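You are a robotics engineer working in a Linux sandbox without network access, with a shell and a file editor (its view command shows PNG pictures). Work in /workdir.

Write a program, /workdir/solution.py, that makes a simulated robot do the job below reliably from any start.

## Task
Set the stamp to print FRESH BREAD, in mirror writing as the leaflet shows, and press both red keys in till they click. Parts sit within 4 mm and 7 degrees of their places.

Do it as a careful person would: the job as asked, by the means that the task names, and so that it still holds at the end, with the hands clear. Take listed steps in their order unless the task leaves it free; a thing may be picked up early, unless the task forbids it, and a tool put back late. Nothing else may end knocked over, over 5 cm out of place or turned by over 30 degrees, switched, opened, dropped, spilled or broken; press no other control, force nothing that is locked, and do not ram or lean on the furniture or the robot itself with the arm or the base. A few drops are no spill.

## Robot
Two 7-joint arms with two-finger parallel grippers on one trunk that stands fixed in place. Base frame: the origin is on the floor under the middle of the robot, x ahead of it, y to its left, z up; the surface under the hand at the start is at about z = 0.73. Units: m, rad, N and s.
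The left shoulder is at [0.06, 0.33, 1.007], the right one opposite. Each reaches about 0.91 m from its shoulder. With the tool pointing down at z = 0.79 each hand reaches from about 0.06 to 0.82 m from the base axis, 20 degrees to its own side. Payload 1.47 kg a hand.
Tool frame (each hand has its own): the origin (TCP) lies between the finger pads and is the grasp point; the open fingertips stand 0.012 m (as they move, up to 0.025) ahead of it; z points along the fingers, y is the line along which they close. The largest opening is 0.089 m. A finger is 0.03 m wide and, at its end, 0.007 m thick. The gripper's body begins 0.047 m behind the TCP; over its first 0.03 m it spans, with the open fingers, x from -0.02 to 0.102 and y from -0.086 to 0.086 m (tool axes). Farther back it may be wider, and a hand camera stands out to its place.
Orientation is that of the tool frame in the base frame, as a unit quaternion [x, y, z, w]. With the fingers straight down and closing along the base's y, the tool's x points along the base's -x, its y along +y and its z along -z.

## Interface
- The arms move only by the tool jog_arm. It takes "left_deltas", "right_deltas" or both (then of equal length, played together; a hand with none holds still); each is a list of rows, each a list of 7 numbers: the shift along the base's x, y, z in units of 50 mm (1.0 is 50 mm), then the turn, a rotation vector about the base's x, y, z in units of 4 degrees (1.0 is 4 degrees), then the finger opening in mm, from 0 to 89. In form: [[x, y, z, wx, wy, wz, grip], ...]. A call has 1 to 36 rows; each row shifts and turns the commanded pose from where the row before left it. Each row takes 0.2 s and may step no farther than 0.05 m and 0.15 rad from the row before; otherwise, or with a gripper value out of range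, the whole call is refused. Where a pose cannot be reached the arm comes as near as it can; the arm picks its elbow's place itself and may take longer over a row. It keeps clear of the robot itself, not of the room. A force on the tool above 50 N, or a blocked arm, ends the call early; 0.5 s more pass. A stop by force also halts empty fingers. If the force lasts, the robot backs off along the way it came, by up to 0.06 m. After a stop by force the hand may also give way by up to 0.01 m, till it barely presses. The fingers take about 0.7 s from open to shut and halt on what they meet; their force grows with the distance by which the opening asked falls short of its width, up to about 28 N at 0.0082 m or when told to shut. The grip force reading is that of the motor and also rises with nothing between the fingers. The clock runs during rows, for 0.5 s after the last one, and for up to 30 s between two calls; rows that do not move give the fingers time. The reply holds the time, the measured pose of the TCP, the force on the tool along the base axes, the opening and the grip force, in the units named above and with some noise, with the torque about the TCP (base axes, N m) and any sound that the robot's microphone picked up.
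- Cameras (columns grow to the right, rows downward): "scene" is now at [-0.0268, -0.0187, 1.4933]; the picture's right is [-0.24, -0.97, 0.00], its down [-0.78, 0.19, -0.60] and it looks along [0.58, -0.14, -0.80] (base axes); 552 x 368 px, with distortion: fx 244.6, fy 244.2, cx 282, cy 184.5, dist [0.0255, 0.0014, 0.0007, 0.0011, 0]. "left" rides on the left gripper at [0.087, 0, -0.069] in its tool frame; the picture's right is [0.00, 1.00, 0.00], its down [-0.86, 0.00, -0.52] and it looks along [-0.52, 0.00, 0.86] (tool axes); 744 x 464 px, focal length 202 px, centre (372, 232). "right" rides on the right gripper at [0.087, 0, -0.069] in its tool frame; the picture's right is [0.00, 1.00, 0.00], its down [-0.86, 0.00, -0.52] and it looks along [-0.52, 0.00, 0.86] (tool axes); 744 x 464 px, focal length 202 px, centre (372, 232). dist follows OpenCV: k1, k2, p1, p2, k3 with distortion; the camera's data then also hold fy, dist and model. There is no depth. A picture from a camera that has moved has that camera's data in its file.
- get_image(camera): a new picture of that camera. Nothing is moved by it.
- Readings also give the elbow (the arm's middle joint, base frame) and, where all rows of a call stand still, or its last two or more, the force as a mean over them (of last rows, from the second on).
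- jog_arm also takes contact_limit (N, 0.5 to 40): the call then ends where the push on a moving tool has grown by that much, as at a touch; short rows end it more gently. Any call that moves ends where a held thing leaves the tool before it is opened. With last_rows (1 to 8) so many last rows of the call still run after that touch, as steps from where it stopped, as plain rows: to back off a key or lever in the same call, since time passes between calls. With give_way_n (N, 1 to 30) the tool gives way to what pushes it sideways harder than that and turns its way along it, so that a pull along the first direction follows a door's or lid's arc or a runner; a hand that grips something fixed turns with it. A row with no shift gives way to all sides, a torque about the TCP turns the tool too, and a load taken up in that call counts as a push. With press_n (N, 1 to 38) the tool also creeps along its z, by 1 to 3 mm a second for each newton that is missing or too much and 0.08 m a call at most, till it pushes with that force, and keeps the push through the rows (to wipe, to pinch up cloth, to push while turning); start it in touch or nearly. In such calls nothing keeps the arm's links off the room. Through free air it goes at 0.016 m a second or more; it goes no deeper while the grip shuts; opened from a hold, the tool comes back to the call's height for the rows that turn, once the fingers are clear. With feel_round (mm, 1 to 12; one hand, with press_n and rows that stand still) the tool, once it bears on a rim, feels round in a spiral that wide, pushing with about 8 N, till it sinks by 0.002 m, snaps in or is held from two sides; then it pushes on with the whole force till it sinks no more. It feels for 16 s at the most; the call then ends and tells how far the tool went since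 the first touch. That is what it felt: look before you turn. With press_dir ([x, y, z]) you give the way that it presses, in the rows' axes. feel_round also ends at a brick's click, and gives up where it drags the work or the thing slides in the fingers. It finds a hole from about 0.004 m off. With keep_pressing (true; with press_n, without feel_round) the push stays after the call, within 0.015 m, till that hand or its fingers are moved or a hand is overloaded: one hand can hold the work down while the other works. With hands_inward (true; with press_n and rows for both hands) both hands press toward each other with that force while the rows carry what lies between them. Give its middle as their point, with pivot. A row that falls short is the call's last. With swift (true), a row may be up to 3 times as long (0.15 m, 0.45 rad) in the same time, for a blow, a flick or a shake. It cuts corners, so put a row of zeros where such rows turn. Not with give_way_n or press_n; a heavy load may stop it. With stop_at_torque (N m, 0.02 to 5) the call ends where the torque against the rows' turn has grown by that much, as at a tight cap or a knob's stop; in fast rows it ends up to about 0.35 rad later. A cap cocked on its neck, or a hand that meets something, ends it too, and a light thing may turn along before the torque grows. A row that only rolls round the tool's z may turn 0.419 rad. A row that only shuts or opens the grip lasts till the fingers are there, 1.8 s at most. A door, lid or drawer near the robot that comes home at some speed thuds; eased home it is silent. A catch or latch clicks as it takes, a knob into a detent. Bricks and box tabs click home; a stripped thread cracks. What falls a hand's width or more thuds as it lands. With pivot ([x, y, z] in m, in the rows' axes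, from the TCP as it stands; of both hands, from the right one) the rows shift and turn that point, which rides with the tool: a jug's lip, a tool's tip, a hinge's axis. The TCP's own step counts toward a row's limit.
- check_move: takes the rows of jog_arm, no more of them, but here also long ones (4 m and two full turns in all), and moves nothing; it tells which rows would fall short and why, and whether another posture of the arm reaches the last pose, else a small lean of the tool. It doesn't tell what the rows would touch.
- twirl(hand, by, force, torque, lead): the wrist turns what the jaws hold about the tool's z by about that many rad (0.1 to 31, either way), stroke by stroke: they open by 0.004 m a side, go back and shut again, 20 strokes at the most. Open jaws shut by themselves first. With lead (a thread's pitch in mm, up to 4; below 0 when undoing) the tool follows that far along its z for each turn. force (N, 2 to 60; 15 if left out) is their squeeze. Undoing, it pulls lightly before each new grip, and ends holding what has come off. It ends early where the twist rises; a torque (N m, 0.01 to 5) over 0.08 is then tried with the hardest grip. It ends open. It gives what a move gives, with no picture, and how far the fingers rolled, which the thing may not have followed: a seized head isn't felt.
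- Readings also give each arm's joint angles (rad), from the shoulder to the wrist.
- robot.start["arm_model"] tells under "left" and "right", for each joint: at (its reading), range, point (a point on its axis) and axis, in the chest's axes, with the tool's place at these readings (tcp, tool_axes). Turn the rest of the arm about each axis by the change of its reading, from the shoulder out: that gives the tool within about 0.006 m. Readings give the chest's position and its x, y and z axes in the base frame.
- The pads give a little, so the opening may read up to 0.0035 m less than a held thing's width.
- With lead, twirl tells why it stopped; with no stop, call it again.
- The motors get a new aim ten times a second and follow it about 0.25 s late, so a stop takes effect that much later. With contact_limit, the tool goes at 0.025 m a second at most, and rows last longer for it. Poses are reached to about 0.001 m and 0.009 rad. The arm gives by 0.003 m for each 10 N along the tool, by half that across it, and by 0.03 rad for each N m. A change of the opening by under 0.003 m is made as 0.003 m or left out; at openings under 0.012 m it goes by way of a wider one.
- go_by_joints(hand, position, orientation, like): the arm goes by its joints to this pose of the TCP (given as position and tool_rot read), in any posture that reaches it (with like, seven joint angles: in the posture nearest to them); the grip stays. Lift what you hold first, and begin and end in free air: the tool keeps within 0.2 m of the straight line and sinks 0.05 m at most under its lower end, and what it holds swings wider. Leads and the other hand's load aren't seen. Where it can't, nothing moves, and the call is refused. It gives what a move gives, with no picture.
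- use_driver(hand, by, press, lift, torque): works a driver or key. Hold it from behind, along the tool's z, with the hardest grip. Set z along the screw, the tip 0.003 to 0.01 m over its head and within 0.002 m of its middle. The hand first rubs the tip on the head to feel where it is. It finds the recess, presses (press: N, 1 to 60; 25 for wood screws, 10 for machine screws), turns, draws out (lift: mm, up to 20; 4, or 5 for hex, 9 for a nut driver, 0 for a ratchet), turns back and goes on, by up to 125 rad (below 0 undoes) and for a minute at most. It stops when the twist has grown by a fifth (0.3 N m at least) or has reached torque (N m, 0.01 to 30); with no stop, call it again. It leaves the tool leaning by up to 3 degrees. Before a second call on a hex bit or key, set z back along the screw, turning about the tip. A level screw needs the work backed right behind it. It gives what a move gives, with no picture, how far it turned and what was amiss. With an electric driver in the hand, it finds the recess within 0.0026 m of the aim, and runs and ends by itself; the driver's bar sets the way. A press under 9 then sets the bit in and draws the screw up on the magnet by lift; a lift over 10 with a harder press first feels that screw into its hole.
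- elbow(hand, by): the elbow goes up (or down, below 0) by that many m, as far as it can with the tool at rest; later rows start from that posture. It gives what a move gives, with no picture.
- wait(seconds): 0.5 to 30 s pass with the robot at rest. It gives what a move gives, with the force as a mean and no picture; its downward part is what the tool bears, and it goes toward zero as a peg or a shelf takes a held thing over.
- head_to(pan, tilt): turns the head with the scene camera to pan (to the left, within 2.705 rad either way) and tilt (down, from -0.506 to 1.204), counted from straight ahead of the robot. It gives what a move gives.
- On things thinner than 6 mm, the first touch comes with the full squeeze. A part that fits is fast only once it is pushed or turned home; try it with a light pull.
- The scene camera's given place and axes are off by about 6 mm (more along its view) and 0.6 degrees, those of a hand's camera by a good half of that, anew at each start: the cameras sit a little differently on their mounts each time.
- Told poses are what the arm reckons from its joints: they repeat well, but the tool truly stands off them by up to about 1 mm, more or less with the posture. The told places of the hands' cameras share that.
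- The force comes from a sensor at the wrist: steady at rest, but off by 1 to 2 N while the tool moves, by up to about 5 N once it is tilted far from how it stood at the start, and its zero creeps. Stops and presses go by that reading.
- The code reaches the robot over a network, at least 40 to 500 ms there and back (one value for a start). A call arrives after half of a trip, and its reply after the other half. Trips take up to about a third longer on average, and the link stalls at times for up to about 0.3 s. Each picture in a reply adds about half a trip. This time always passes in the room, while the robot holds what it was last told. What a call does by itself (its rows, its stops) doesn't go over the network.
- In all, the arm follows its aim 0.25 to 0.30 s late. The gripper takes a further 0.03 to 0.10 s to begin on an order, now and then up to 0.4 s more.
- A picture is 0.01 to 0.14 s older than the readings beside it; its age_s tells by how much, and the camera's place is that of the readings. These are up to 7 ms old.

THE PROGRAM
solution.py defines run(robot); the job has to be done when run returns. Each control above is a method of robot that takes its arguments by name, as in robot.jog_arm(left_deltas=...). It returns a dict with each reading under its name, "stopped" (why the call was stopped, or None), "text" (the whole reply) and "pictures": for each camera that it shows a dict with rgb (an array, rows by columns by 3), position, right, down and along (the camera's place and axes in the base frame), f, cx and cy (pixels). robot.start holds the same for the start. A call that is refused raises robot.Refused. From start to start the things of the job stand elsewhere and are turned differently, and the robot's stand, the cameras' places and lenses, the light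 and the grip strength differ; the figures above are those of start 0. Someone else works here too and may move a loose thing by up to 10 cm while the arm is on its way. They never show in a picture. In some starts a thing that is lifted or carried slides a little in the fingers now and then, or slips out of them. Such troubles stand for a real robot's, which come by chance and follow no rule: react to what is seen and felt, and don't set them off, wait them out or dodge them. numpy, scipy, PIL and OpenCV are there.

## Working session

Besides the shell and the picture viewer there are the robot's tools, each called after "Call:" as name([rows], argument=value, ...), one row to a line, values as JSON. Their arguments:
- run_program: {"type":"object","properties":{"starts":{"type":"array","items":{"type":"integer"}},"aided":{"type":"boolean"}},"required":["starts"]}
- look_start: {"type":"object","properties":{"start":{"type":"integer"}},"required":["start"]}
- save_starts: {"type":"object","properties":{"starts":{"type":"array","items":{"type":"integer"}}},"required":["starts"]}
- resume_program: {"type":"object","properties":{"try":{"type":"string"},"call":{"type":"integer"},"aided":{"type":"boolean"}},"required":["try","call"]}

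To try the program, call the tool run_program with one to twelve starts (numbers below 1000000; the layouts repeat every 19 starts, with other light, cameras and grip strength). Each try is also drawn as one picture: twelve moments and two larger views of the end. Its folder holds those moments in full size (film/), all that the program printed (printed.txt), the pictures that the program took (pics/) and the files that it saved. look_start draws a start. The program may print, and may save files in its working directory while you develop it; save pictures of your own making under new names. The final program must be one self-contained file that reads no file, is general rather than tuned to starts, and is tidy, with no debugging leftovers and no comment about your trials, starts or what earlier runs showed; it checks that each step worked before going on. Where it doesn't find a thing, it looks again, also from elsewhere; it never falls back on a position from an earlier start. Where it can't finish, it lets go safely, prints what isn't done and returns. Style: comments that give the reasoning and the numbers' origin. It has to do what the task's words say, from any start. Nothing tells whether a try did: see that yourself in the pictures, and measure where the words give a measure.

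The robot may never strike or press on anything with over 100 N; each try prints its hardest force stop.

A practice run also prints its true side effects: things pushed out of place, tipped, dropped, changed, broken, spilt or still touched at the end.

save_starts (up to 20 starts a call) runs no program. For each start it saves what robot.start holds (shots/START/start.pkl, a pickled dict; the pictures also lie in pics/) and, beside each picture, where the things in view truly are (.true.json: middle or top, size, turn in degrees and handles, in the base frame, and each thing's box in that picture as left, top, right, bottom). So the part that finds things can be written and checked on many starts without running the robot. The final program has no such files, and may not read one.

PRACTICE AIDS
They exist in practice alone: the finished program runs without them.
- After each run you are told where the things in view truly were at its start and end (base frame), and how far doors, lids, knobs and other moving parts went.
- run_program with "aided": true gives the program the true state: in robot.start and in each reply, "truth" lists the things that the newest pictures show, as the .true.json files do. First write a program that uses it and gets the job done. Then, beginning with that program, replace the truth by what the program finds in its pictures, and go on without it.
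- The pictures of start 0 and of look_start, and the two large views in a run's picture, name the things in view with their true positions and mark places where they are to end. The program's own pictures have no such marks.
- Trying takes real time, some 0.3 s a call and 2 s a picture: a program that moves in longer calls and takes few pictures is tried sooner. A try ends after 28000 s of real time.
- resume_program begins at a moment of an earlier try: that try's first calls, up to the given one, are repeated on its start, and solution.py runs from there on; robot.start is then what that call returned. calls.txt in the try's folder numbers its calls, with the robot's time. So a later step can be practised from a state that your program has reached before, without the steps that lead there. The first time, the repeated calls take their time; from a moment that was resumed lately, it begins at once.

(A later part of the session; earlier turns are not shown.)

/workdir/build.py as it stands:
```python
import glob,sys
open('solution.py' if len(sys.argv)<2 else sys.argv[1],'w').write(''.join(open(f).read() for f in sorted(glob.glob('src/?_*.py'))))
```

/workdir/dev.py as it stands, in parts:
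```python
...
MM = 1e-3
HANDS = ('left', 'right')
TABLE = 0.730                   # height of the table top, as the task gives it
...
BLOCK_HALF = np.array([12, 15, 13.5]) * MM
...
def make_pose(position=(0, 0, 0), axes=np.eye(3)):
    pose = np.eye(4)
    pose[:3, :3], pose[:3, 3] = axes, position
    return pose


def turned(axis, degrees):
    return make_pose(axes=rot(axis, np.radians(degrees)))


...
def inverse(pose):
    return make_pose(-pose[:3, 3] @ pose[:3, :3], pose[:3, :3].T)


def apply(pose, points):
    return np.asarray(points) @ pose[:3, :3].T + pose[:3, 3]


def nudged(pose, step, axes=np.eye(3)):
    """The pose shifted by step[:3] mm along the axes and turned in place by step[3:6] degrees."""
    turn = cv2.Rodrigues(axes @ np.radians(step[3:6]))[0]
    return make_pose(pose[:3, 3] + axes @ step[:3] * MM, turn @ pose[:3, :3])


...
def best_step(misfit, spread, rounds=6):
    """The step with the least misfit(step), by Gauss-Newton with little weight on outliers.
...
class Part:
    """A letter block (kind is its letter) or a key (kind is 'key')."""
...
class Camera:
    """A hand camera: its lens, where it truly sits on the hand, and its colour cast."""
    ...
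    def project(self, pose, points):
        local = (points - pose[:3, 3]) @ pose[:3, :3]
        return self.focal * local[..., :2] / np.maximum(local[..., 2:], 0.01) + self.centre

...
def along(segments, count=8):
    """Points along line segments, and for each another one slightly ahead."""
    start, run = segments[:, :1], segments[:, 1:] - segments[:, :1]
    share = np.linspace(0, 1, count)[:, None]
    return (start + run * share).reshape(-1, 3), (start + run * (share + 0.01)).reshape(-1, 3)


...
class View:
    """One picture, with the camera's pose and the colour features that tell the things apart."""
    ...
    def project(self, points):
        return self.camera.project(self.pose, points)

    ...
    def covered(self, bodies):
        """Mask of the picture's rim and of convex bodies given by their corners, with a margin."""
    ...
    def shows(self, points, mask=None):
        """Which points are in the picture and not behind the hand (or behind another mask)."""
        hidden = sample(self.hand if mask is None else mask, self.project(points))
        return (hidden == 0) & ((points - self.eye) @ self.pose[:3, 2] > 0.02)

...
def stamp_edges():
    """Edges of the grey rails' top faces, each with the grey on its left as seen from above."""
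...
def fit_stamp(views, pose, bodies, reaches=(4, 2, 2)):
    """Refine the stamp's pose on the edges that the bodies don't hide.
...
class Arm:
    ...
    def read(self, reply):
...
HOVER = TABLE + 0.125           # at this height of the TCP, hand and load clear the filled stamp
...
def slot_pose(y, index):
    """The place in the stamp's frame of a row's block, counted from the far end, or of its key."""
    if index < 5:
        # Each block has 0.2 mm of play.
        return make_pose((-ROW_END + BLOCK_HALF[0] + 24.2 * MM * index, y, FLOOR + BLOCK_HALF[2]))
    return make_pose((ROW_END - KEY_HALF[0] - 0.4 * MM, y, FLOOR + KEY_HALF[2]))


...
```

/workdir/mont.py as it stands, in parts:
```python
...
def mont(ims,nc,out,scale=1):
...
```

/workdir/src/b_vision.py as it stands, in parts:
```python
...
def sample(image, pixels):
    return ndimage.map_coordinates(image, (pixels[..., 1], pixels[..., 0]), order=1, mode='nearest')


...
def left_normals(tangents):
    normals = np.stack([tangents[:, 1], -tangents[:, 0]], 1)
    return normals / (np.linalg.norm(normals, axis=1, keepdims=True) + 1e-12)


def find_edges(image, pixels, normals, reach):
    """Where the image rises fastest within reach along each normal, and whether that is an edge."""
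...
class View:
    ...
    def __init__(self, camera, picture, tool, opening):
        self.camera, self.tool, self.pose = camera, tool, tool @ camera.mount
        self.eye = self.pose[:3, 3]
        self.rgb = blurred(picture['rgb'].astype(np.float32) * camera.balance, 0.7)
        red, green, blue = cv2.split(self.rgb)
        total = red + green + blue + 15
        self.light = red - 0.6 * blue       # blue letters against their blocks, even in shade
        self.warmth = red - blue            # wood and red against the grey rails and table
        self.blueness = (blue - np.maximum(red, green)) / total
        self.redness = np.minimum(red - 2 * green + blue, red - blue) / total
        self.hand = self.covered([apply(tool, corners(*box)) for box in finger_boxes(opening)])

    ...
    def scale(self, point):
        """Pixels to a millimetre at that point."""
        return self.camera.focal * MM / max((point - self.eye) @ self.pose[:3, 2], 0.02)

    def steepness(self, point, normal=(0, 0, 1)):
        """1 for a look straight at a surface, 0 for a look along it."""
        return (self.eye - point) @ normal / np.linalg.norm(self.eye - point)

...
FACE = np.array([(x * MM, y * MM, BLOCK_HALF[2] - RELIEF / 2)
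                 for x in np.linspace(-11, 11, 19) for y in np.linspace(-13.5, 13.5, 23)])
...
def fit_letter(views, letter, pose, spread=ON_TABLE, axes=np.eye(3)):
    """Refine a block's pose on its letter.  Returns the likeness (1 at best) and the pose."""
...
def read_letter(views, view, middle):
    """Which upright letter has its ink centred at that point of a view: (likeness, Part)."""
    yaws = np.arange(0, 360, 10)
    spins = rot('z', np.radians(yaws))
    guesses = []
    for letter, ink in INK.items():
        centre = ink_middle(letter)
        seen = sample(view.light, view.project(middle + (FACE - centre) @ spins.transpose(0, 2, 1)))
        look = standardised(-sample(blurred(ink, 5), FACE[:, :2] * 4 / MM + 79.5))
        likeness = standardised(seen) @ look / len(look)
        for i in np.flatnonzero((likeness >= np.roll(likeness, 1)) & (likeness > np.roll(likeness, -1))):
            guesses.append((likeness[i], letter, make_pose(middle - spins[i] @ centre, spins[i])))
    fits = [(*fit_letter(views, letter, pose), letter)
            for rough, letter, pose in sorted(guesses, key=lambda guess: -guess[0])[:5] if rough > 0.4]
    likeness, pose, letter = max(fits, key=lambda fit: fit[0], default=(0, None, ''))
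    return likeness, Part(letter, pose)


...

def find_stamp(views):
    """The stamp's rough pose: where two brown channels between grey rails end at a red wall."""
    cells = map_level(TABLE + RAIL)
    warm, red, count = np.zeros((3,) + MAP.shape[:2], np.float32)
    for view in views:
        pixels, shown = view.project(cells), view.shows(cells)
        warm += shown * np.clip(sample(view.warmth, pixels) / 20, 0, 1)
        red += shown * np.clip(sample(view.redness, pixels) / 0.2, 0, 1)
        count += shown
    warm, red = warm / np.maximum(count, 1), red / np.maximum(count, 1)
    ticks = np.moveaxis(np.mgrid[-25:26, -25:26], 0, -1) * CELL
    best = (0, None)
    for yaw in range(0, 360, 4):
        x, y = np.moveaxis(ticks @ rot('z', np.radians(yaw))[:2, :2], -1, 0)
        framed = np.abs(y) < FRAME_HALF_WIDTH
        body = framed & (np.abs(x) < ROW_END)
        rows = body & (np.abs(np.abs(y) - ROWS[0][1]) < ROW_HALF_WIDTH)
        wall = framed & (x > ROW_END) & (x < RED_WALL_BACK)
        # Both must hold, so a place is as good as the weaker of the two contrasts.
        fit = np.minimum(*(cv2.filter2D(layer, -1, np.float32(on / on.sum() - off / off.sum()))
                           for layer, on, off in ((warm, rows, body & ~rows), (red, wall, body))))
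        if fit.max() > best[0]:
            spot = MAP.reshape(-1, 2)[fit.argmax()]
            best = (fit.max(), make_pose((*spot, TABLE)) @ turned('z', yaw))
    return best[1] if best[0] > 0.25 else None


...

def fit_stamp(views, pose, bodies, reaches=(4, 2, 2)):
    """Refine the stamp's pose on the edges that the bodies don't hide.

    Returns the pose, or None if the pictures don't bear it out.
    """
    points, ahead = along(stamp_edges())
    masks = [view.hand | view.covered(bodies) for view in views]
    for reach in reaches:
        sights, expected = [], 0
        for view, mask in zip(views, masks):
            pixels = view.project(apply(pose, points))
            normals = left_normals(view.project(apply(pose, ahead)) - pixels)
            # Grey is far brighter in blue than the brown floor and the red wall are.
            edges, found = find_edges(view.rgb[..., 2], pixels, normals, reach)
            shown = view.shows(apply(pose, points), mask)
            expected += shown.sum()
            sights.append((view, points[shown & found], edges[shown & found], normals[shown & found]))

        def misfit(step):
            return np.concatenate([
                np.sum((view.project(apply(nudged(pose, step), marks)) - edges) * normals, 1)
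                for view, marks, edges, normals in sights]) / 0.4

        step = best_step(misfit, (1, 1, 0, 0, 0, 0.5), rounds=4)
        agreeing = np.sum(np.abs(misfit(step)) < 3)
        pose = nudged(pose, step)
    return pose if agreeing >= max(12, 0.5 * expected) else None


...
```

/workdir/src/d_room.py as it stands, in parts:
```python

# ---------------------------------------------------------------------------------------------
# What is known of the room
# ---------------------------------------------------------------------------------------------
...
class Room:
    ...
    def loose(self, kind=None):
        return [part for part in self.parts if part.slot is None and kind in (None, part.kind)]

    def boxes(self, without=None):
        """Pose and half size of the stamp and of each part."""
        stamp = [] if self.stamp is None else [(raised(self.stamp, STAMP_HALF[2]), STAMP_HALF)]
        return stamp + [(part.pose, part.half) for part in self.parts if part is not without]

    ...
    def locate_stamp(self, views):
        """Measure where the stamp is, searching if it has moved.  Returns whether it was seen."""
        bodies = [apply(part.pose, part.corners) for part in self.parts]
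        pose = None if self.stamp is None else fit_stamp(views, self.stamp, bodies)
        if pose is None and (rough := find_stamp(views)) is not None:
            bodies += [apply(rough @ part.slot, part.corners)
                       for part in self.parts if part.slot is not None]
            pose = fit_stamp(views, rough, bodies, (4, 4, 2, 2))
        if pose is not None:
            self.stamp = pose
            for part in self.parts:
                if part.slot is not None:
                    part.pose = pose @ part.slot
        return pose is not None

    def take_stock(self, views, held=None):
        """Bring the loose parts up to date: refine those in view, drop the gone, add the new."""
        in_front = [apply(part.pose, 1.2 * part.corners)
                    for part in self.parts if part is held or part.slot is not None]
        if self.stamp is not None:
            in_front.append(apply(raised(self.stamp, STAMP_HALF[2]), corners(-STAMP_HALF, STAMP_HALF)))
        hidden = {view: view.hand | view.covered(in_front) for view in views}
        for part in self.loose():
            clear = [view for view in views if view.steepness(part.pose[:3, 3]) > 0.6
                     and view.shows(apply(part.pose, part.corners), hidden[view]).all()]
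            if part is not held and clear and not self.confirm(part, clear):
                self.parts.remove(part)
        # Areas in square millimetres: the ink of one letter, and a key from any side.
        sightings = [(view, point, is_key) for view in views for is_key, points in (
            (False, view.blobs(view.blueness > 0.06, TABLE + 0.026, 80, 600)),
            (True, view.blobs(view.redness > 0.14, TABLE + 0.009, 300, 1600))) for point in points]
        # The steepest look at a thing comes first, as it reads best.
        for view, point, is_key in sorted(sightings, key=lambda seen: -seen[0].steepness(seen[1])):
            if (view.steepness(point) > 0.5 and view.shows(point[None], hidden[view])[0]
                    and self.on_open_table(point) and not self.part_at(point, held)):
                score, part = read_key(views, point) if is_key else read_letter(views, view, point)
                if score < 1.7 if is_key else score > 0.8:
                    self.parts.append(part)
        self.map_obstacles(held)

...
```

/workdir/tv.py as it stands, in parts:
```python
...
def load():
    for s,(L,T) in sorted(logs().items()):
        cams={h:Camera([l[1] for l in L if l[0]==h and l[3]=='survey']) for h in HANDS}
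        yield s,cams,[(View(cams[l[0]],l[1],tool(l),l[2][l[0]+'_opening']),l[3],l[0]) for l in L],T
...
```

```bash
cd /workdir; cut -c1-170 runs/013_start0/log.txt | sed 's/the force on the tool changed.*/touch/' | head -75; for s in 1 2 3; do echo == $s; tail -22 runs/013_start$s/log.txt | sed 's/the force on the tool changed.*/touch/' | cut -c1-170; done
```

```text
[23 41] survey ABDEEFHNPRRSkk (609 -62 730|-87 l-0) [np.True_, np.True_]
[23 41] pick H right (693 -379 743|-109 l-0) (691 -384 769|71 l0)
[27 53]   lower 0.3 [-0.  -0.2] F [0.  0.1 0. ]
[29 56]   picked 30.0
[31 58]   grasp [-0.   0.2  0. ] true-est [-0.5  0.2 -0.5] yaw 180 tilt 0 (633 -12 855|93 l-0)
[31 58]   stamp True [-0.1  1.2  0. ]
[33 64]    jog_arm stopped in row 3 (right hand): touch
[33 64]   lower 0.6 [-0.6 -0.2] F [0.3 0.6 0.2]
[36 67]   inserted
[36 67] pick S right (669 -225 743|133 l-0) (665 -220 769|-47 l0)
[41 78]   lower -0.7 [0.  0.2] F [ 0.1  0.6 -0.5]
[43 81]   picked 30.0
[45 84]   grasp [0.  0.1 0. ] true-est [ 0.7  0.1 -0.3] yaw -0 tilt 0 (634 -34 855|93 l0)
[45 84]   stamp True [-0.5 -0.3  0.2]
[47 89]    jog_arm stopped in row 3 (right hand): touch
[47 89]   lower 1.3 [-0.3 -0.3] F [-0.1  0.   0.6]
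[50 92]   inserted
[50 92] pick E right (718 -4 743|-158 l-0) (709 -7 771|-158 l10)
[55 103]   lower 0.5 [0.1 0.4] F [ 0.1  0.7 -0.2]
[57 106]   picked 30.0
[60 113]   grasp [-0.  -0.9  0. ] true-est [ 1.4 -0.4  0. ] yaw 0 tilt 1 (636 -62 855|-87 l10)
[60 113]   stamp True [-0.1 -0.3 -0.2]
[62 118]    jog_arm stopped in row 3 (right hand): touch
[62 118]   lower 1.3 [ 0.3 -0.1] F [0.1 0.2 0.2]
[65 121]   inserted
[65 121] pick R right (505 -47 743|-48 l-0) (509 -52 769|132 l0)
[71 134]   lower 0.3 [-0.5  0.2] F [ 0.1  0.5 -0.6]
[73 137]   picked 30.0
[75 139]   grasp [0.  0.9 0. ] true-est [2.4 0.1 0.1] yaw -0 tilt 0 (636 -81 855|93 l0)
[75 139]   stamp True [-1.4  0.1  0.1]
[77 143]    jog_arm stopped in row 3 (right hand): touch
[77 143]   lower 0.5 [-0.1  0.1] F [0.1 0.2 0.1]
[80 147]   inserted
[80 147] pick F left (734 129 743|-127 l-0) (732 131 760|143 l10)
[87 161]   lower 0.1 [-0.7 -0.1] F [-0.5  0.   0.3]
[89 164]   picked 24.0
[91 167]   grasp [-0.   1.4  0. ] true-est [0.4 0.9 0.7] yaw -0 tilt 0 (483 -160 855|-0 l10)
[93 173]   lower 0.9 [0.1 0.4] F [-0.4 -0.3  0.2]
[97 177] pick F right (479 -160 743|90 l-0) (479 -154 769|-90 l0)
[104 191]   lower -0.3 [0.4 0.4] F [ 0.2  0.7 -0.4]
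[106 194]   picked 30.0
[108 198]   grasp [0.  0.8 0. ] true-est [1.  0.3 0.1] yaw -0 tilt 0 (638 -105 855|93 l0)
[108 198]   stamp True [1.3 0.4 0. ]
[110 203]   lower 0.3 [-0.5  0.5] F [0.2 0.2 1.3]
[113 206]   inserted
[113 206] pick key left (544 77 738|-149 l-90) (558 86 762|31 l30)
[120 222]   lower -0.3 [0.1 0.2] F [-0.3 -0.3 -0.2]
[122 224]   picked 29.2
[127 230]   grasp UNSEEN true-est [1.1 1.1 1. ] yaw 0 tilt 1 (476 101 855|1 l-60)
[129 236]   lower 0.3 [0.8 0.1] F [-1.1 -0.3  0.6]
[133 241] pick key right (500 100 742|-180 l-0) (491 100 769|0 l0)
[143 261]   lower 0.3 [ 0.1 -0.2] F [ 0.3  0.3 -0.2]
[145 264]   picked 29.2
[147 267]   grasp [ 0.  -0.8  0. ] true-est [-0.2  0.3 -0.2] yaw -1 tilt 0 (639 -129 855|93 l-0)
[147 267]   stamp True [-0.1 -0.4  0.1]
[149 272]    jog_arm stopped in row 3 (right hand): touch
[149 272]   lower 2.0 [-0.3 -0.4] F [0.1 0.2 0. ]
[151 274]   inserted
[154 279]   stamp True [-0.8 -0.1 -0.3]
[157 285]    jog_arm stopped in row 2 (right hand): touch
[157 285]   lower 0.6 [-0.2  0.5] F [ 0.3  0.4 -0.3]
[161 290]    jog_arm None ['heard: snap']
[163 292] pressed
[163 292] pick D right (588 -234 743|-157 l-0) (583 -237 769|23 l0)
[168 304]   lower -0.5 [-0.2  0.3] F [ 0.2  0.4 -0.2]
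[170 307]   picked 30.0
[172 309]   grasp [ 0.  -0.3  0. ] true-est [-0.4  0.8  0.9] yaw 1 tilt 0 (580 -10 855|93 l-0)
[172 309]   stamp True [-0.1  0.2  0.1]
[174 313]   lower 0.6 [ 0.3 -0.5] F [-0.1  0.2  0.4]
[177 317]   inserted
[177 317] pick A right (590 -471 743|-41 l-0) (594 -475 769|139 l0)
[182 326]   lower -0.6 [-0.1 -0.8] F [ 0.5  0.2 -0.3]
[184 330]   picked 30.0
[186 332]   grasp [-0.  1.  0.] true-est [ 0.2 -0.5  1.4] yaw 0 tilt 0 (582 -35 855|93 l-0)
[186 332]   stamp True [-0.7  0.4  0.1]
== 1
[132 247]   lower 1.0 [ 0.3 -0.1] F [ 0.  -0.1 -0.1]
[136 251] pick key left (500 80 738|0 l-90) (492 94 762|120 l30)
[144 268]   lower 0.2 [-0.  -0.6] F [ 0.1 -0.7 -0.5]
[146 271]   picked 28.9
[151 277]   grasp UNSEEN true-est [ 0.1 -0.5  1.1] yaw 0 tilt 0 (476 80 855|-0 l-60)
[153 283]   lower -0.3 [0.2 0.6] F [ 1.6  0.2 -0.9]
[157 287] pick key left (500 81 742|-180 l-0) (491 81 769|0 l0)
[163 298]   lower 0.1 [-0.   0.4] F [-0.2  0.3  0.6]
[165 301]   picked 29.2
[167 304]   grasp [ 0.  -2.3  0. ] true-est [-1.1  0.2 -2. ] yaw -0 tilt 1 (646 205 855|162 l-0)
[167 304]   stamp True [-0.3 -0.4  0.1]
[169 309]    jog_arm stopped in row 3 (left hand): touch
[169 309]   lower 3.1 [ 0.8 -0. ] F [ 1.5 -0.1 -1.6]
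[171 311]   inserted
[175 320]   stamp True [-0.9  0.6 -0.1]
[178 326]    jog_arm stopped in row 3 (left hand): touch
[178 326]   lower -0.2 [-0.  -0.2] F [-0.8 -0.1  1.8]
[195 349]   stamp True [ 1.8 -0.4 -0.2]
[198 354]   lower 0.1 [ 0.1 -0.3] F [-0.3  0.   1. ]
[215 378]   stamp True [ 1.8  0.9 -0.2]
[218 383]   lower 0.4 [ 0.1 -0.4] F [-0.2 -0.2  0.9]
[234 404] end cpu 9 real 156
== 2
[226 403]    jog_arm stopped in row 1 (right hand): touch
[226 403]   lower 12.4 [ 0.9 -0.3] F [0.4 0.2 0.7]
[229 406]    jog_arm stopped in row 1 (right hand): touch
[229 406]   lower 9.4 [ 0.2 -0.7] F [0.3 0.  0.6]
[231 409]   NOT INSERTED
[234 413]   grasp [0.  1.9 0. ] true-est [-0.3  0.1  0.2] yaw 0 tilt 0 (500 -134 855|-90 l0)
[236 419]    jog_arm stopped in row 4 (right hand): touch
[236 419]   lower 0.0 [ 0.7 -0.8] F [0.7 0.5 1.6]
[240 424] pick A right (500 -141 743|91 l-0) (500 -135 769|-89 l0)
[243 431]   lower -0.7 [-0.  -0.1] F [0.1 0.2 0.9]
[245 434]   picked 30.1
[248 438]   grasp [ 0.  -0.6  0. ] true-est [-0.4  0.1 -1.1] yaw 0 tilt 2 (709 -82 855|22 l-0)
[248 438]   stamp True [ 1.8 -2.1 -0.2]
[250 443]    jog_arm stopped in row 3 (right hand): touch
[250 443]   lower 2.9 [ 0.4 -0. ] F [0.6 0.5 1.2]
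[253 447]   inserted
[253 447] pick E left (607 223 743|90 l-0) (607 236 772|-90 l-20)
[259 459]   lower -0.7 [-0.  -0.3] F [-0.2  0.2  0.2]
[261 463]   picked 30.1
[264 468]   grasp [0.  2.3 0. ] true-est [1.3 0.2 1. ] yaw -1 tilt 0 (677 -94 855|22 l-20)
[264 468]   stamp False [0. 0. 0.]
[266 474] end cpu 13 real 187
== 3
[169 337]   stamp True [0.5 0.7 0.2]
[171 342]    jog_arm stopped in row 3 (right hand): touch
[171 342]   lower 8.1 [-0.  -0.1] F [-0.3 -0.5 -0.3]
[174 346]    jog_arm stopped in row 1 (right hand): touch
[174 346]   lower 11.4 [0.5 0.2] F [-0.5  0.1  0.1]
[177 349]   lower 0.4 [ 0.6 -0.2] F [2.1 0.3 1.6]
[180 353]   inserted
[180 353] pick A right (454 -157 743|-23 l-0) (460 -159 769|157 l0)
[186 366]   lower 0.2 [-0.6 -0.4] F [ 0.  -0.2  0.1]
[188 369]   picked 30.1
[191 372]   grasp [ 0.  -0.1  0. ] true-est [ 0.  -0.1 -0.8] yaw -1 tilt 0 (570 89 855|94 l-0)
[191 372]   stamp True [0.8 0.  0.1]
[193 378]    jog_arm stopped in row 3 (right hand): touch
[193 378]   lower 0.7 [-0.   0.1] F [-0.3 -0.3  0.9]
[196 382]   inserted
[196 382] pick E left (646 310 743|-92 l-0) (645 304 769|88 l0)
[204 399]   lower -0.6 [-0.6  0.7] F [-0.1 -0.1  0.2]
[206 402]   picked 30.1
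[208 405]   grasp [-0.  1.  0.] true-est [-0.3 -0.1  0.2] yaw -1 tilt 1 (572 65 855|94 l-0)
[208 405]   stamp True [ 16.5 262.3 -18.5]
[208 405]   STOCK gone [] new ['A(569 85 743|-85 l-0)', 'H(629 119 743|94 l-0)', 'S(630 90 743|-93 l-0)', 'E(633 61 743|-86 l-0)', 'R(635 32 743|-82 l-0)']
[210 440] end cpu 142 real 295
```

```bash
cd /workdir && grep -n heard runs/013_start*/log.txt | sed 's/the force on the tool changed.*tool got/touch/' | cut -c1-150; grep -h "lower [0-9][0-9]\|lower [4-9]\|NOT\|STOCK\|DROP\|REFUS\|SWING\|doubt\|survey" runs/013_start[123]/log.txt | cut -c1-150; grep -h "grasp" runs/013_start[123]/log.txt | cut -c1-120
```

```text
runs/013_start0/log.txt:62:[161 290]    jog_arm None ['heard: snap']
runs/013_start1/log.txt:65:[169 309]    jog_arm stopped in row 3 (left hand): touch ['heard: snap']
runs/013_start2/log.txt:62:[156 290]    jog_arm None ['heard: snap']
runs/013_start3/log.txt:62:[156 313]    jog_arm None ['heard: snap']
[22 37] survey ABDEEFHNPRRSkk? (572 200 730|-18 l-0) [np.True_, np.True_]
[25 48]   STOCK gone [] new ['A(685 -426 743|74 l-0)']
[33 66]   lower 22.9 [0.5 0.5] F [ 0.7 -0.2  1.6]
[36 69]   STOCK gone [] new ['H(500 83 743|-87 l-0)']
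[36 69]   DROPPED
[122 224] doubt False 178
[25 43] survey ABDEEFHNPRRSkk (692 -117 730|-159 l-0) [np.True_, np.True_]
[184 343]   lower 9.5 [0.4 0. ] F [1.4 1.3 0.8]
[187 346]   lower 9.5 [-0.1  1.6] F [0.4 1.4 1. ]
[190 350]   lower 9.4 [ 0.2 -0.9] F [ 1.4 -0.2  0.8]
[193 353]   lower 12.7 [-0.1 -0. ] F [0.6 0.4 0.9]
[196 357]   lower 12.7 [0.5 0.8] F [0.6 0.3 1.1]
[198 359]   NOT INSERTED
[217 392]   lower 8.2 [-0.6 -0.2] F [ 0.6  0.2 -0.9]
[220 396]   lower 7.8 [-0.4  1.2] F [-0.9  1.2 -0.3]
[223 399]   lower 9.2 [ 0.6 -0.4] F [ 0.8 -0.3 -0.3]
[226 403]   lower 12.4 [ 0.9 -0.3] F [0.4 0.2 0.7]
[229 406]   lower 9.4 [ 0.2 -0.7] F [0.3 0.  0.6]
[231 409]   NOT INSERTED
[23 46] survey ABDEEFHNPRRSkk (596 63 730|-86 l-0) [np.True_, np.True_]
[109 228]   lower 77.2 [ 0.1 -0.5] F [ 0.2  0.2 -0.1]
[112 230]   STOCK gone [] new ['key(518 219 738|-144 l-90)']
[112 230]   DROPPED
[171 342]   lower 8.1 [-0.  -0.1] F [-0.3 -0.5 -0.3]
[174 346]   lower 11.4 [0.5 0.2] F [-0.5  0.1  0.1]
[208 405]   STOCK gone [] new ['A(569 85 743|-85 l-0)', 'H(629 119 743|94 l-0)', 'S(630 90 743|-93 l-0)', 'E(633 61 743|-86 l-0)', 'R(635 32 743|-82 l
[31 61]   grasp [0.  0.6 0. ] true-est [ 1.2 -0.1  0.9] yaw 180 tilt 0 (500 80 855|90 l-0)
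[46 86]   grasp [ 0.  -0.1  0. ] true-est [-1.2  0.5  0.2] yaw -0 tilt 0 (532 241 855|162 l-0)
[62 112]   grasp [-0.   1.9  0. ] true-est [ 0.5 -0.1  0.5] yaw -0 tilt 0 (546 236 855|-18 l-20)
[78 142]   grasp [-0.   0.5  0. ] true-est [-2.1  0.5  1.5] yaw -1 tilt 0 (578 226 855|161 l-0)
[94 176]   grasp [-0.   0.2  0. ] true-est [-1.8  0.2 -0.6] yaw -0 tilt 0 (601 218 855|162 l-0)
[109 200]   grasp [-0.  -0.8  0. ] true-est [-1.6 -0.   0.5] yaw 0 tilt 0 (627 210 855|162 l-10)
[130 241]   grasp UNSEEN true-est [-0.5 -1.  -0. ] yaw 103 tilt 90 (500 80 856|-150 l0)
[151 277]   grasp UNSEEN true-est [ 0.1 -0.5  1.1] yaw 0 tilt 0 (476 80 855|-0 l-60)
[167 304]   grasp [ 0.  -2.3  0. ] true-est [-1.1  0.2 -2. ] yaw -0 tilt 1 (646 205 855|162 l-0)
[34 65]   grasp [0.  1.1 0. ] true-est [0.3 0.2 0.4] yaw -1 tilt 0 (745 -124 854|-160 l10)
[48 88]   grasp [-0.   1.3  0. ] true-est [0.8 0.2 0.8] yaw -0 tilt 1 (725 -132 855|-159 l0)
[62 113]   grasp [0.  0.9 0. ] true-est [-1.7  0.9  0.8] yaw 1 tilt 1 (704 -139 855|21 l0)
[76 136]   grasp [-0.   1.2  0. ] true-est [-2.  -0.2  1. ] yaw -0 tilt 0 (680 -149 854|21 l-0)
[93 172]   grasp UNSEEN true-est [-0.7  0.1  0.2] yaw 0 tilt 1 (557 21 856|-180 l10)
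[110 207]   grasp [-0.  0.  0.] true-est [-1.6 -0.6  0.1] yaw -0 tilt 0 (658 -158 855|21 l-0)
[129 238]   grasp UNSEEN true-est [-0.3 -0.4 -2.9] yaw 0 tilt 0 (500 -118 856|90 l30)
[143 267]   grasp [0.  0.3 0. ] true-est [-0.7  0.4 -0.9] yaw 0 tilt 0 (637 -166 855|21 l0)
[167 310]   grasp [ 0. -1.  0.] true-est [-0.8 -0.1 -1.1] yaw 0 tilt 1 (728 -76 855|21 l-10)
[182 336]   grasp [0. 1. 0.] true-est [-0.4  0.2  0.4] yaw 0 tilt 1 (708 -84 855|21 l0)
[201 363]   grasp [-0.   1.5  0. ] true-est [-1.5 -0.2  0.4] yaw 0 tilt 0 (500 -134 855|-90 l-0)
[215 388]   grasp [-0.   1.4  0. ] true-est [-0.2  0.5  0.8] yaw -0 tilt 0 (709 -83 855|24 l-0)
[234 413]   grasp [0.  1.9 0. ] true-est [-0.3  0.1  0.2] yaw 0 tilt 0 (500 -134 855|-90 l0)
[248 438]   grasp [ 0.  -0.6  0. ] true-est [-0.4  0.1 -1.1] yaw 0 tilt 2 (709 -82 855|22 l-0)
[264 468]   grasp [0.  2.3 0. ] true-est [1.3 0.2 1. ] yaw -1 tilt 0 (677 -94 855|22 l-20)
[33 74]   grasp [-0.   0.4  0. ] true-est [-0.9 -0.2 -0. ] yaw -0 tilt 0 (619 116 854|94 l-0)
[48 105]   grasp [0.  1.2 0. ] true-est [0.8 0.4 0. ] yaw 0 tilt 0 (621 96 855|-86 l-10)
[62 132]   grasp [0.  0.6 0. ] true-est [-1.5  0.2  1. ] yaw -1 tilt 0 (622 68 854|94 l-0)
[76 162]   grasp [0.  0.2 0. ] true-est [-0.5 -0.4  0.7] yaw -1 tilt 0 (624 44 855|94 l0)
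[91 192]   grasp [-0.   1.4  0. ] true-est [-0.2 -0.9  0.3] yaw 0 tilt 0 (626 21 855|-86 l0)
[107 224]   grasp UNSEEN true-est [-0.3 -0.2  0.5] yaw 148 tilt 90 (500 223 856|90 l10)
[123 250]   grasp UNSEEN true-est [1.1 0.4 0.8] yaw 180 tilt 0 (476 220 855|0 l-60)
[141 283]   grasp [-0.  -0.9  0. ] true-est [-0.2 -0.4 -1.2] yaw -180 tilt 0 (628 -3 855|94 l0)
[169 337]   grasp [-0.   1.9  0. ] true-est [ 0.7 -0.2  0.3] yaw 0 tilt 1 (567 114 855|94 l-0)
[191 372]   grasp [ 0.  -0.1  0. ] true-est [ 0.  -0.1 -0.8] yaw -1 tilt 0 (570 89 855|94 l-0)
[208 405]   grasp [-0.  1.  0.] true-est [-0.3 -0.1  0.2] yaw -1 tilt 1 (572 65 855|94 l-0)
```

```bash
cd /workdir && grep -h -B3 -A3 DROPPED runs/013_start[13]/log.txt | cut -c1-260; cat > sh.py <<'EOF'
"""offline helpers: views from shots.pkl"""
import subprocess,sys,pickle,time,glob,re; subprocess.run([sys.executable,'build.py','dev.py'])
from dev import *; from mont import *
import dev
np.set_printoptions(precision=1,suppress=True,linewidth=170)
def yaw(p): return np.degrees(np.arctan2(p[1,0],p[0,0]))
def wrap(a): return (a+180)%360-180
def rel(a,b):
    d=inverse(a)@b; return np.r_[d[:3,3]*1e3,Rotation.from_matrix(d[:3,:3]).as_rotvec(degrees=True)]
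def shots(run):
    S=pickle.load(open('runs/%s/shots.pkl'%run,'rb'))
    for s in S: s['pic']['rgb']=cv2.imdecode(s['png'],1)
    cams={h:Camera([s['pic'] for s in S[:6] if s['hand']==h]) for h in HANDS}
    for s in S: s['view']=View(cams[s['hand']],s['pic'],s['pose'],s['opening'])
    return S
def tpose(t,z=None): return make_pose((*t['centre'][:2],t['centre'][2] if z is None else z))@turned('z',t['yaw'])
def tstamp(s): return next((tpose(t,TABLE) for t in s['truth'] if 'stamp' in t['name']),None)
def seated(s):
    st=tstamp(s); out=[]
    for t in s['truth']:
        if abs(t['centre'][2]-.769)<.003 and 'stamp' not in t['name']:
            p=Part('key' if 'key' in t['name'] else t['name'][7].upper(),tpose(t)); l=apply(inverse(st),t['centre'])
            p.slot=slot_pose(np.sign(l[1])*.026,int(round((l[0]+.0569)/.0242))); p.pose=st@p.slot; out.append(p)
    return out
def held(s):
    return Part(s['held'][0],s['pose']@inverse(s['held'][1])) if s['held'] else None
def crop(v,pt,r,size=400,marks=()):
    px=v.project(pt); z=size/(2*r); M=np.array([[z,0,size/2-z*px[0]],[0,z,size/2-z*px[1]]])
    im=gam(cv2.warpAffine(np.clip(v.rgb,0,255),M,(size,size),flags=cv2.INTER_CUBIC).clip(0,255)).copy()
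    for pts,col in marks:
        for q in v.project(pts): cv2.circle(im,tuple(np.int32(np.round(M@[*q,1]))),1,col,-1)
    return im
EOF
cat > t8.py <<'EOF'
from sh import *
ims=[]
for run in sys.argv[1:]:
    for s in shots(run):
        st=tstamp(s)
        if st is None or np.linalg.norm(s['pose'][:2,3]-st[:2,3])>.1 or abs(s['pose'][2,3]-HOVER)>.005: continue
        P=seated(s)+([held(s)] if s['held'] else []); v=s['view']; bodies=[apply(p.pose,p.corners) for p in P]
        f=fit_stamp([v],st,bodies)
        print(run,s['n'],s['hand'],len(P),'None' if f is None else rel(st,f)[[0,1,5]])
        if (run[-1],s['n']) in (('2',182),('2',215),('2',264),('3',169),('3',208),('2',248)):
            pts=apply(st if f is None else f,along(stamp_edges())[0]); ok=v.shows(pts,v.hand|v.covered(bodies))
            ims.append(crop(v,apply(st,(0,0,.038)),130,500,[(pts[ok],(0,255,0))]))
mont(ims,3,'v/a.png')
EOF
python3 t8.py 013_start2 013_start3
```

```text
[33 66]    jog_arm stopped in row 4 (right hand): the force on the tool changed by as much as was asked; the commanded pose now lies on the row's line, as far along as the tool got []
[33 66]   lower 22.9 [0.5 0.5] F [ 0.7 -0.2  1.6]
[36 69]   STOCK gone [] new ['H(500 83 743|-87 l-0)']
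[36 69]   DROPPED
[36 69] pick H left (500 83 743|-87 l-0) (500 77 769|93 l0)
[42 82]   lower -0.7 [-0.  -0.3] F [-0.3 -0.2  0.1]
[44 85]   picked 30.0
--
[109 228]    jog_arm stopped in row 1 (left hand): the held thing left the tool; the commanded pose is now the measured one []
[109 228]   lower 77.2 [ 0.1 -0.5] F [ 0.2  0.2 -0.1]
[112 230]   STOCK gone [] new ['key(518 219 738|-144 l-90)']
[112 230]   DROPPED
[112 230] pick key left (518 219 738|-144 l-90) (531 229 762|36 l30)
[116 240]   lower -0.6 [ 0.  -0.3] F [-0.1  0.1  0. ]
[118 244]   picked 28.8
013_start2 34 right 1 [ 0.8 -0.6  0.6]
013_start2 48 right 2 [-0.3 -1.2  0.6]
013_start2 62 right 3 [ 0.3 -0.7  1. ]
013_start2 76 right 4 [ 1.4  0.7 -0.1]
013_start2 110 right 5 [ 0.7 -0.6  0. ]
013_start2 143 right 6 [ 0.4 -0.9  0. ]
013_start2 150 right 6 [-0.3 -0.7  0.1]
013_start2 167 right 7 [0.1 0.6 0.4]
013_start2 182 right 8 None
013_start2 215 right 8 [ 0.4 -0.2 -0. ]
013_start2 248 right 8 [ 1.  -0.6 -0.5]
013_start2 264 left 9 None
013_start3 33 left 1 [0.8 0.5 0.5]
013_start3 48 left 2 [-0.1  0.3  0.3]
013_start3 62 left 3 [0.5 0.5 0.4]
013_start3 76 left 4 [-0.4  0.4  0.5]
013_start3 91 left 5 [-0.5  0.3  0.5]
013_start3 141 left 6 [-0.4  1.1 -0.6]
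013_start3 149 left 6 [ 0.3  0.2 -0.8]
013_start3 169 right 7 [-0.2  1.  -0.6]
013_start3 191 right 8 [ 1.6  1.  -0.5]
013_start3 208 left 9 None
```

View /workdir/v/a.png

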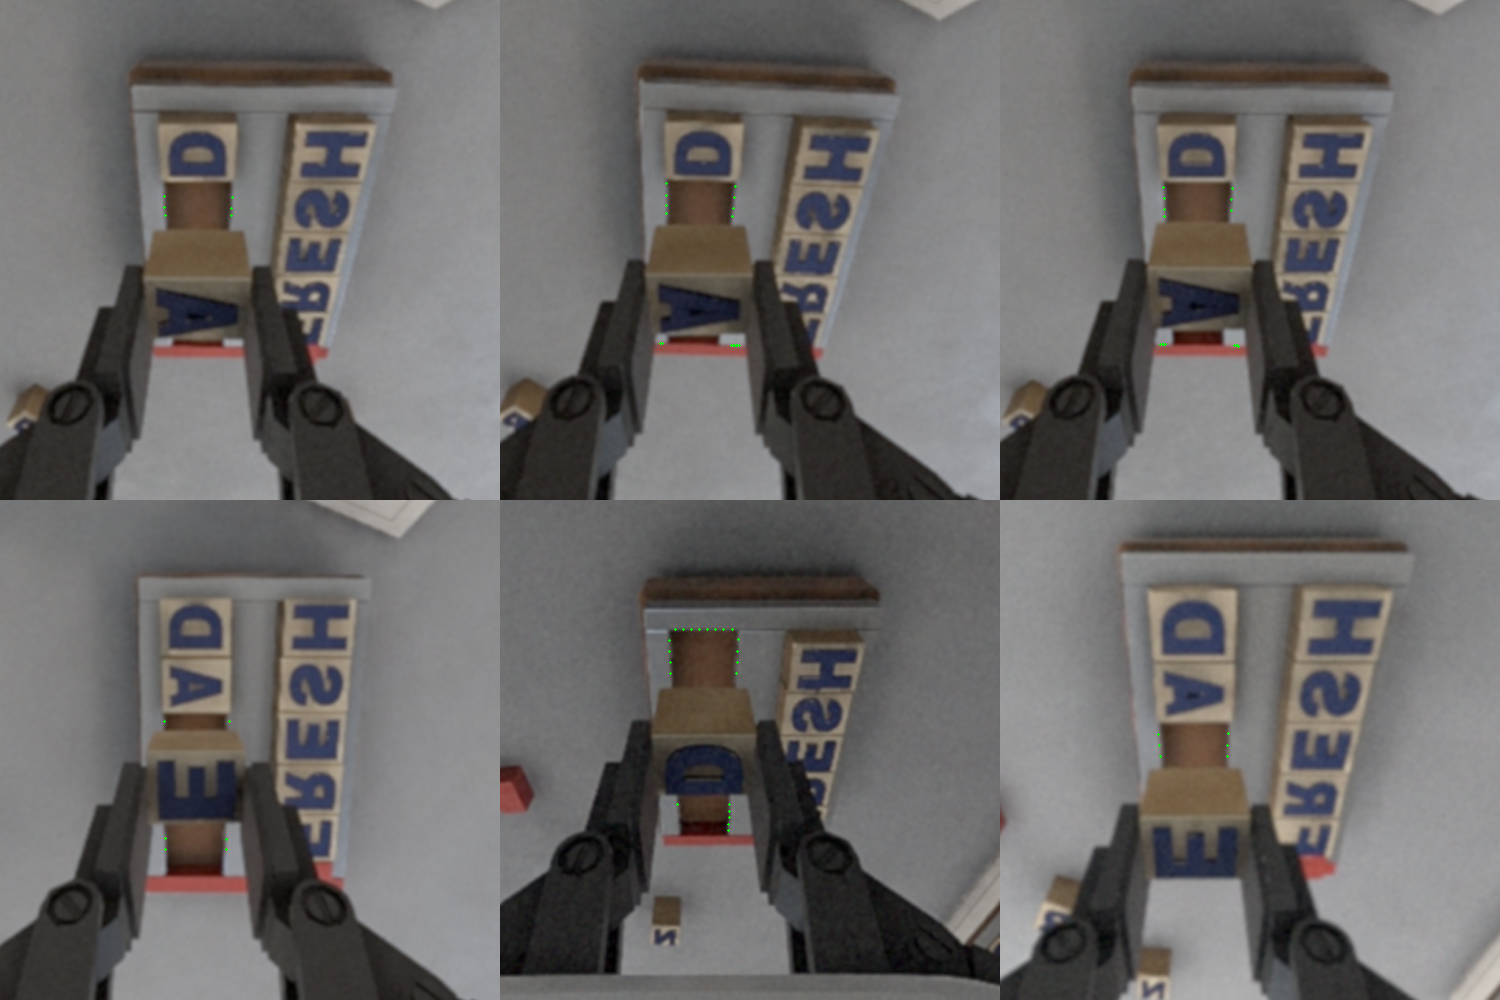

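```bash
cd /workdir && python3 - <<'EOF'
s=open('src/b_vision.py').read()
old=s[s.index("def fit_stamp("):s.index("# ---------------------------------------------------------------------------------------------\n# Finding keys")]
new='''def fit_stamp(views, pose, seated, others, reaches=(4, 2, 2)):
    """Refine the stamp's pose on its seated letters and on the edges that no part hides.

    Returns the pose, or None if the pictures don't bear it out.
    """
    points, ahead = along(stamp_edges())
    bodies = ([apply(pose @ part.slot, part.corners) for part in seated]
              + [apply(part.pose, part.corners) for part in others])
    masks = [view.hand | view.covered(bodies) for view in views]
    fits = [(part.slot, *fit_letter(views, part.kind, pose @ part.slot))
            for part in seated if part.kind != 'key']
    letters = [(slot, seen) for slot, likeness, seen in fits if likeness > 0.8]
    for reach in reaches:
        sights, expected = [], 0
        for view, mask in zip(views, masks):
            pixels = view.project(apply(pose, points))
            normals = left_normals(view.project(apply(pose, ahead)) - pixels)
            # Grey is far brighter in blue than the brown floor and the red wall are.
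            edges, found = find_edges(view.rgb[..., 2], pixels, normals, reach)
            shown = view.shows(apply(pose, points), mask)
            expected += shown.sum()
            sights.append((view, points[shown & found], edges[shown & found], normals[shown & found]))

        def misfit(step):
            # Edges are good to 0.4 pixels; a block has more play along its row than across it.
            moved = nudged(pose, step)
            return np.concatenate(
                [np.sum((view.project(apply(moved, marks)) - edges) * normals, 1) / 0.4
                 for view, marks, edges, normals in sights]
                + [(inverse(moved @ slot) @ seen)[:2, 3] / (0.8 * MM, 0.3 * MM) for slot, seen in letters])

        step = best_step(misfit, (1, 1, 0, 0, 0, 0.5), rounds=4)
        agreeing = np.sum(np.abs(misfit(step)) < 3)
        pose = nudged(pose, step)
    return pose if len(letters) > 1 or agreeing >= max(12, 0.5 * expected) else None


'''
s=s.replace(old,new)
s=s.replace('''    likeness, pose, letter = max(fits, key=lambda fit: fit[0], default=(0, None, ''))
    return likeness, Part(letter, pose)
''','''    likeness, pose, letter = max(fits, key=lambda fit: fit[0], default=(0, np.eye(4), ''))
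    # Other blue things may look like a letter, but they don't lie on wood.
    on_wood = np.mean(sample(view.woodiness, view.project(apply(pose, FACE))) > 0) > 0.15
    return likeness * on_wood, Part(letter, pose)
''')
s=s.replace('''        self.hand = self.covered(''','''        # The blocks' wood is yellower than the stamp's brown.
        self.woodiness = np.minimum((red - blue) / total - 0.05, (2 * green - red - blue) / total + 0.005)
        self.hand = self.covered(''')
open('src/b_vision.py','w').write(s)

s=open('src/d_room.py').read()
old=s[s.index("        bodies = [apply(part.pose, part.corners) for part in self.parts]\n"):s.index("    def take_stock(")]
new='''        pose = None if self.stamp is None else fit_stamp(views, self.stamp, self.seated(), self.loose())
        if pose is None and (rough := find_stamp(views, self.heights < TABLE + 0.1)) is not None:
            pose = fit_stamp(views, rough, self.seated(), self.loose(), (4, 4, 2, 2))
        if pose is not None:
            self.stamp = pose
            for part in self.seated():
                part.pose = pose @ part.slot
        return pose is not None

'''
s=s.replace(old,new)
s=s.replace('''    def boxes(self, without=None):''','''    def seated(self):
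        return [part for part in self.parts if part.slot is not None]

    def boxes(self, without=None):''')
open('src/d_room.py','w').write(s)
EOF
cat > t9.py <<'EOF'
from sh import *
W=[];G=[];Fl=[];R=[]
for run in sys.argv[1:]:
    w=[];g=[];fl=[];sd=[]
    for s in shots(run):
        v=s['view']; r,gr,b=cv2.split(v.rgb); tot=r+gr+b+15; F=np.dstack([(r-b)/tot,(2*gr-r-b)/tot])
        def at(pts,acc):
            pts=pts[v.shows(pts)]
            if len(pts): acc+=list(np.stack([sample(F[...,i],v.project(pts)) for i in (0,1)],1))
        st=tstamp(s)
        if st is not None and not seated(s) and not s['held'] and v.steepness(st[:3,3])>.8: at(apply(st,[(x,y,.026) for x in (-.04,0,.04) for y in (-.026,.026)]),fl); at(apply(st,[(x,0,.038) for x in (-.04,0,.04)]),g)
        for t in s['truth']:
            if 'letter' in t['name'] and t['centre'][2]<.75 and v.scale(np.array(t['centre']))>.9 and not s['held']:
                p=tpose(t); e=apply(inverse(p),v.eye)
                for ax in (0,1):
                    if abs(e[ax])/np.linalg.norm(e)>.45: at(apply(p,[np.eye(3)[ax]*BLOCK_HALF[ax]*np.sign(e[ax])]),sd)
                if 'letter h' not in t['name']: at(apply(p,[(0,.0133,.012),(0,-.0133,.012)]),w)
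    for n,a in (('top',w),('side',sd),('floor',fl),('rail',g)):
        if len(a): print(run,n,len(a),(np.percentile(np.array(a),(5,50,95),axis=0).T*100).ravel())
EOF
sed -i 's/^def find_stamp(views):/def find_stamp(views, possible):/; s/        if fit.max() > best\[0\]:/        fit *= possible\n        if fit.max() > best[0]:/' src/b_vision.py; python3 t9.py 013_start0 013_start1 013_start2 013_start3
sed -i 's/f=fit_stamp(\[v\],st,bodies)/f=fit_stamp([v],st,seated(s),[held(s)] if s["held"] else [])/' t8.py; python3 t8.py 013_start0 013_start2 013_start3 | cut -c10- | paste - - -
```

```text
013_start0 top 59 [ 2.5  8.6 10.6 -1.3  1.1  2.6]
013_start0 side 23 [17.5 20.7 22.5 -0.7  1.   2.6]
013_start0 floor 8 [23.6 25.9 27.3 -6.4 -5.4 -3.6]
013_start0 rail 3 [-0.4 -0.3  0.   0.8  1.1  1.2]
013_start1 top 62 [-3.9  8.3 10.8 -4.5  1.5  2.8]
013_start1 side 28 [18.9 21.1 23.5 -0.1  1.1  2. ]
013_start1 floor 21 [20.4 22.7 24.2 -5.7 -4.8 -4. ]
013_start1 rail 12 [-1.1  0.1  0.7 -0.2  0.5  1. ]
013_start2 top 80 [ 3.2  8.6 11.  -0.6  1.8  2.7]
013_start2 side 19 [19.3 21.6 23.6  0.1  1.5  2.1]
013_start3 top 58 [-12.1   8.6  10.4  -8.3   1.4   2.4]
013_start3 side 26 [16.4 19.4 22.2 -1.9  0.9  1.6]
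013_start3 floor 6 [23.6 25.2 25.9 -6.2 -4.8 -4.2]
013_start3 rail 3 [-0.3  0.   0.1 -0.6 -0.1  0.8]
0 31 right 1 [-0.   0.8 -0.1]	0 45 right 2 [-0.6  0.5  0.1]	0 60 right 3 [-0.7  0.2 -0.2]
0 75 right 4 [-2.   0.3 -0.1]	0 108 right 5 [-0.7  0.7 -0. ]	0 147 right 6 [-0.8  0.2  0. ]
0 154 right 6 [-0.6  0.1 -0.2]	0 172 right 7 [-0.6  0.3 -0.1]	0 186 right 8 [-0.9  0.5 -0.6]
0 200 right 9 [-0.7  0.7 -0.3]	2 34 right 1 [ 0.8 -0.6  0.6]	2 48 right 2 [-0.3 -1.2  0.6]
2 62 right 3 [ 0.3 -0.8  0.9]	2 76 right 4 [ 1.4  0.7 -0.1]	2 110 right 5 [ 0.7 -0.5  0. ]
2 143 right 6 [ 0.4 -0.9  0.1]	2 150 right 6 [-0.3 -0.7  0.1]	2 167 right 7 [0.2 0.6 0.3]
2 182 right 8 [1.  0.2 0.4]	2 215 right 8 [ 0.5 -0.3 -0.1]	2 248 right 8 [ 0.7 -0.4 -0. ]
2 264 left 9 [-0.7 -0.6  0.3]	3 33 left 1 [0.8 0.5 0.5]	3 48 left 2 [-0.1  0.3  0.3]
3 62 left 3 [0.5 0.5 0.4]	3 76 left 4 [-0.5  0.4  0.5]	3 91 left 5 [-0.5  0.3  0.4]
3 141 left 6 [-0.4  1.1 -0.6]	3 149 left 6 [ 0.2  0.2 -0.7]	3 169 right 7 [-0.2  1.  -0.7]
3 191 right 8 [ 1.5  1.  -0.4]	3 208 left 9 [ 0.6  0.6 -0.5]	
```

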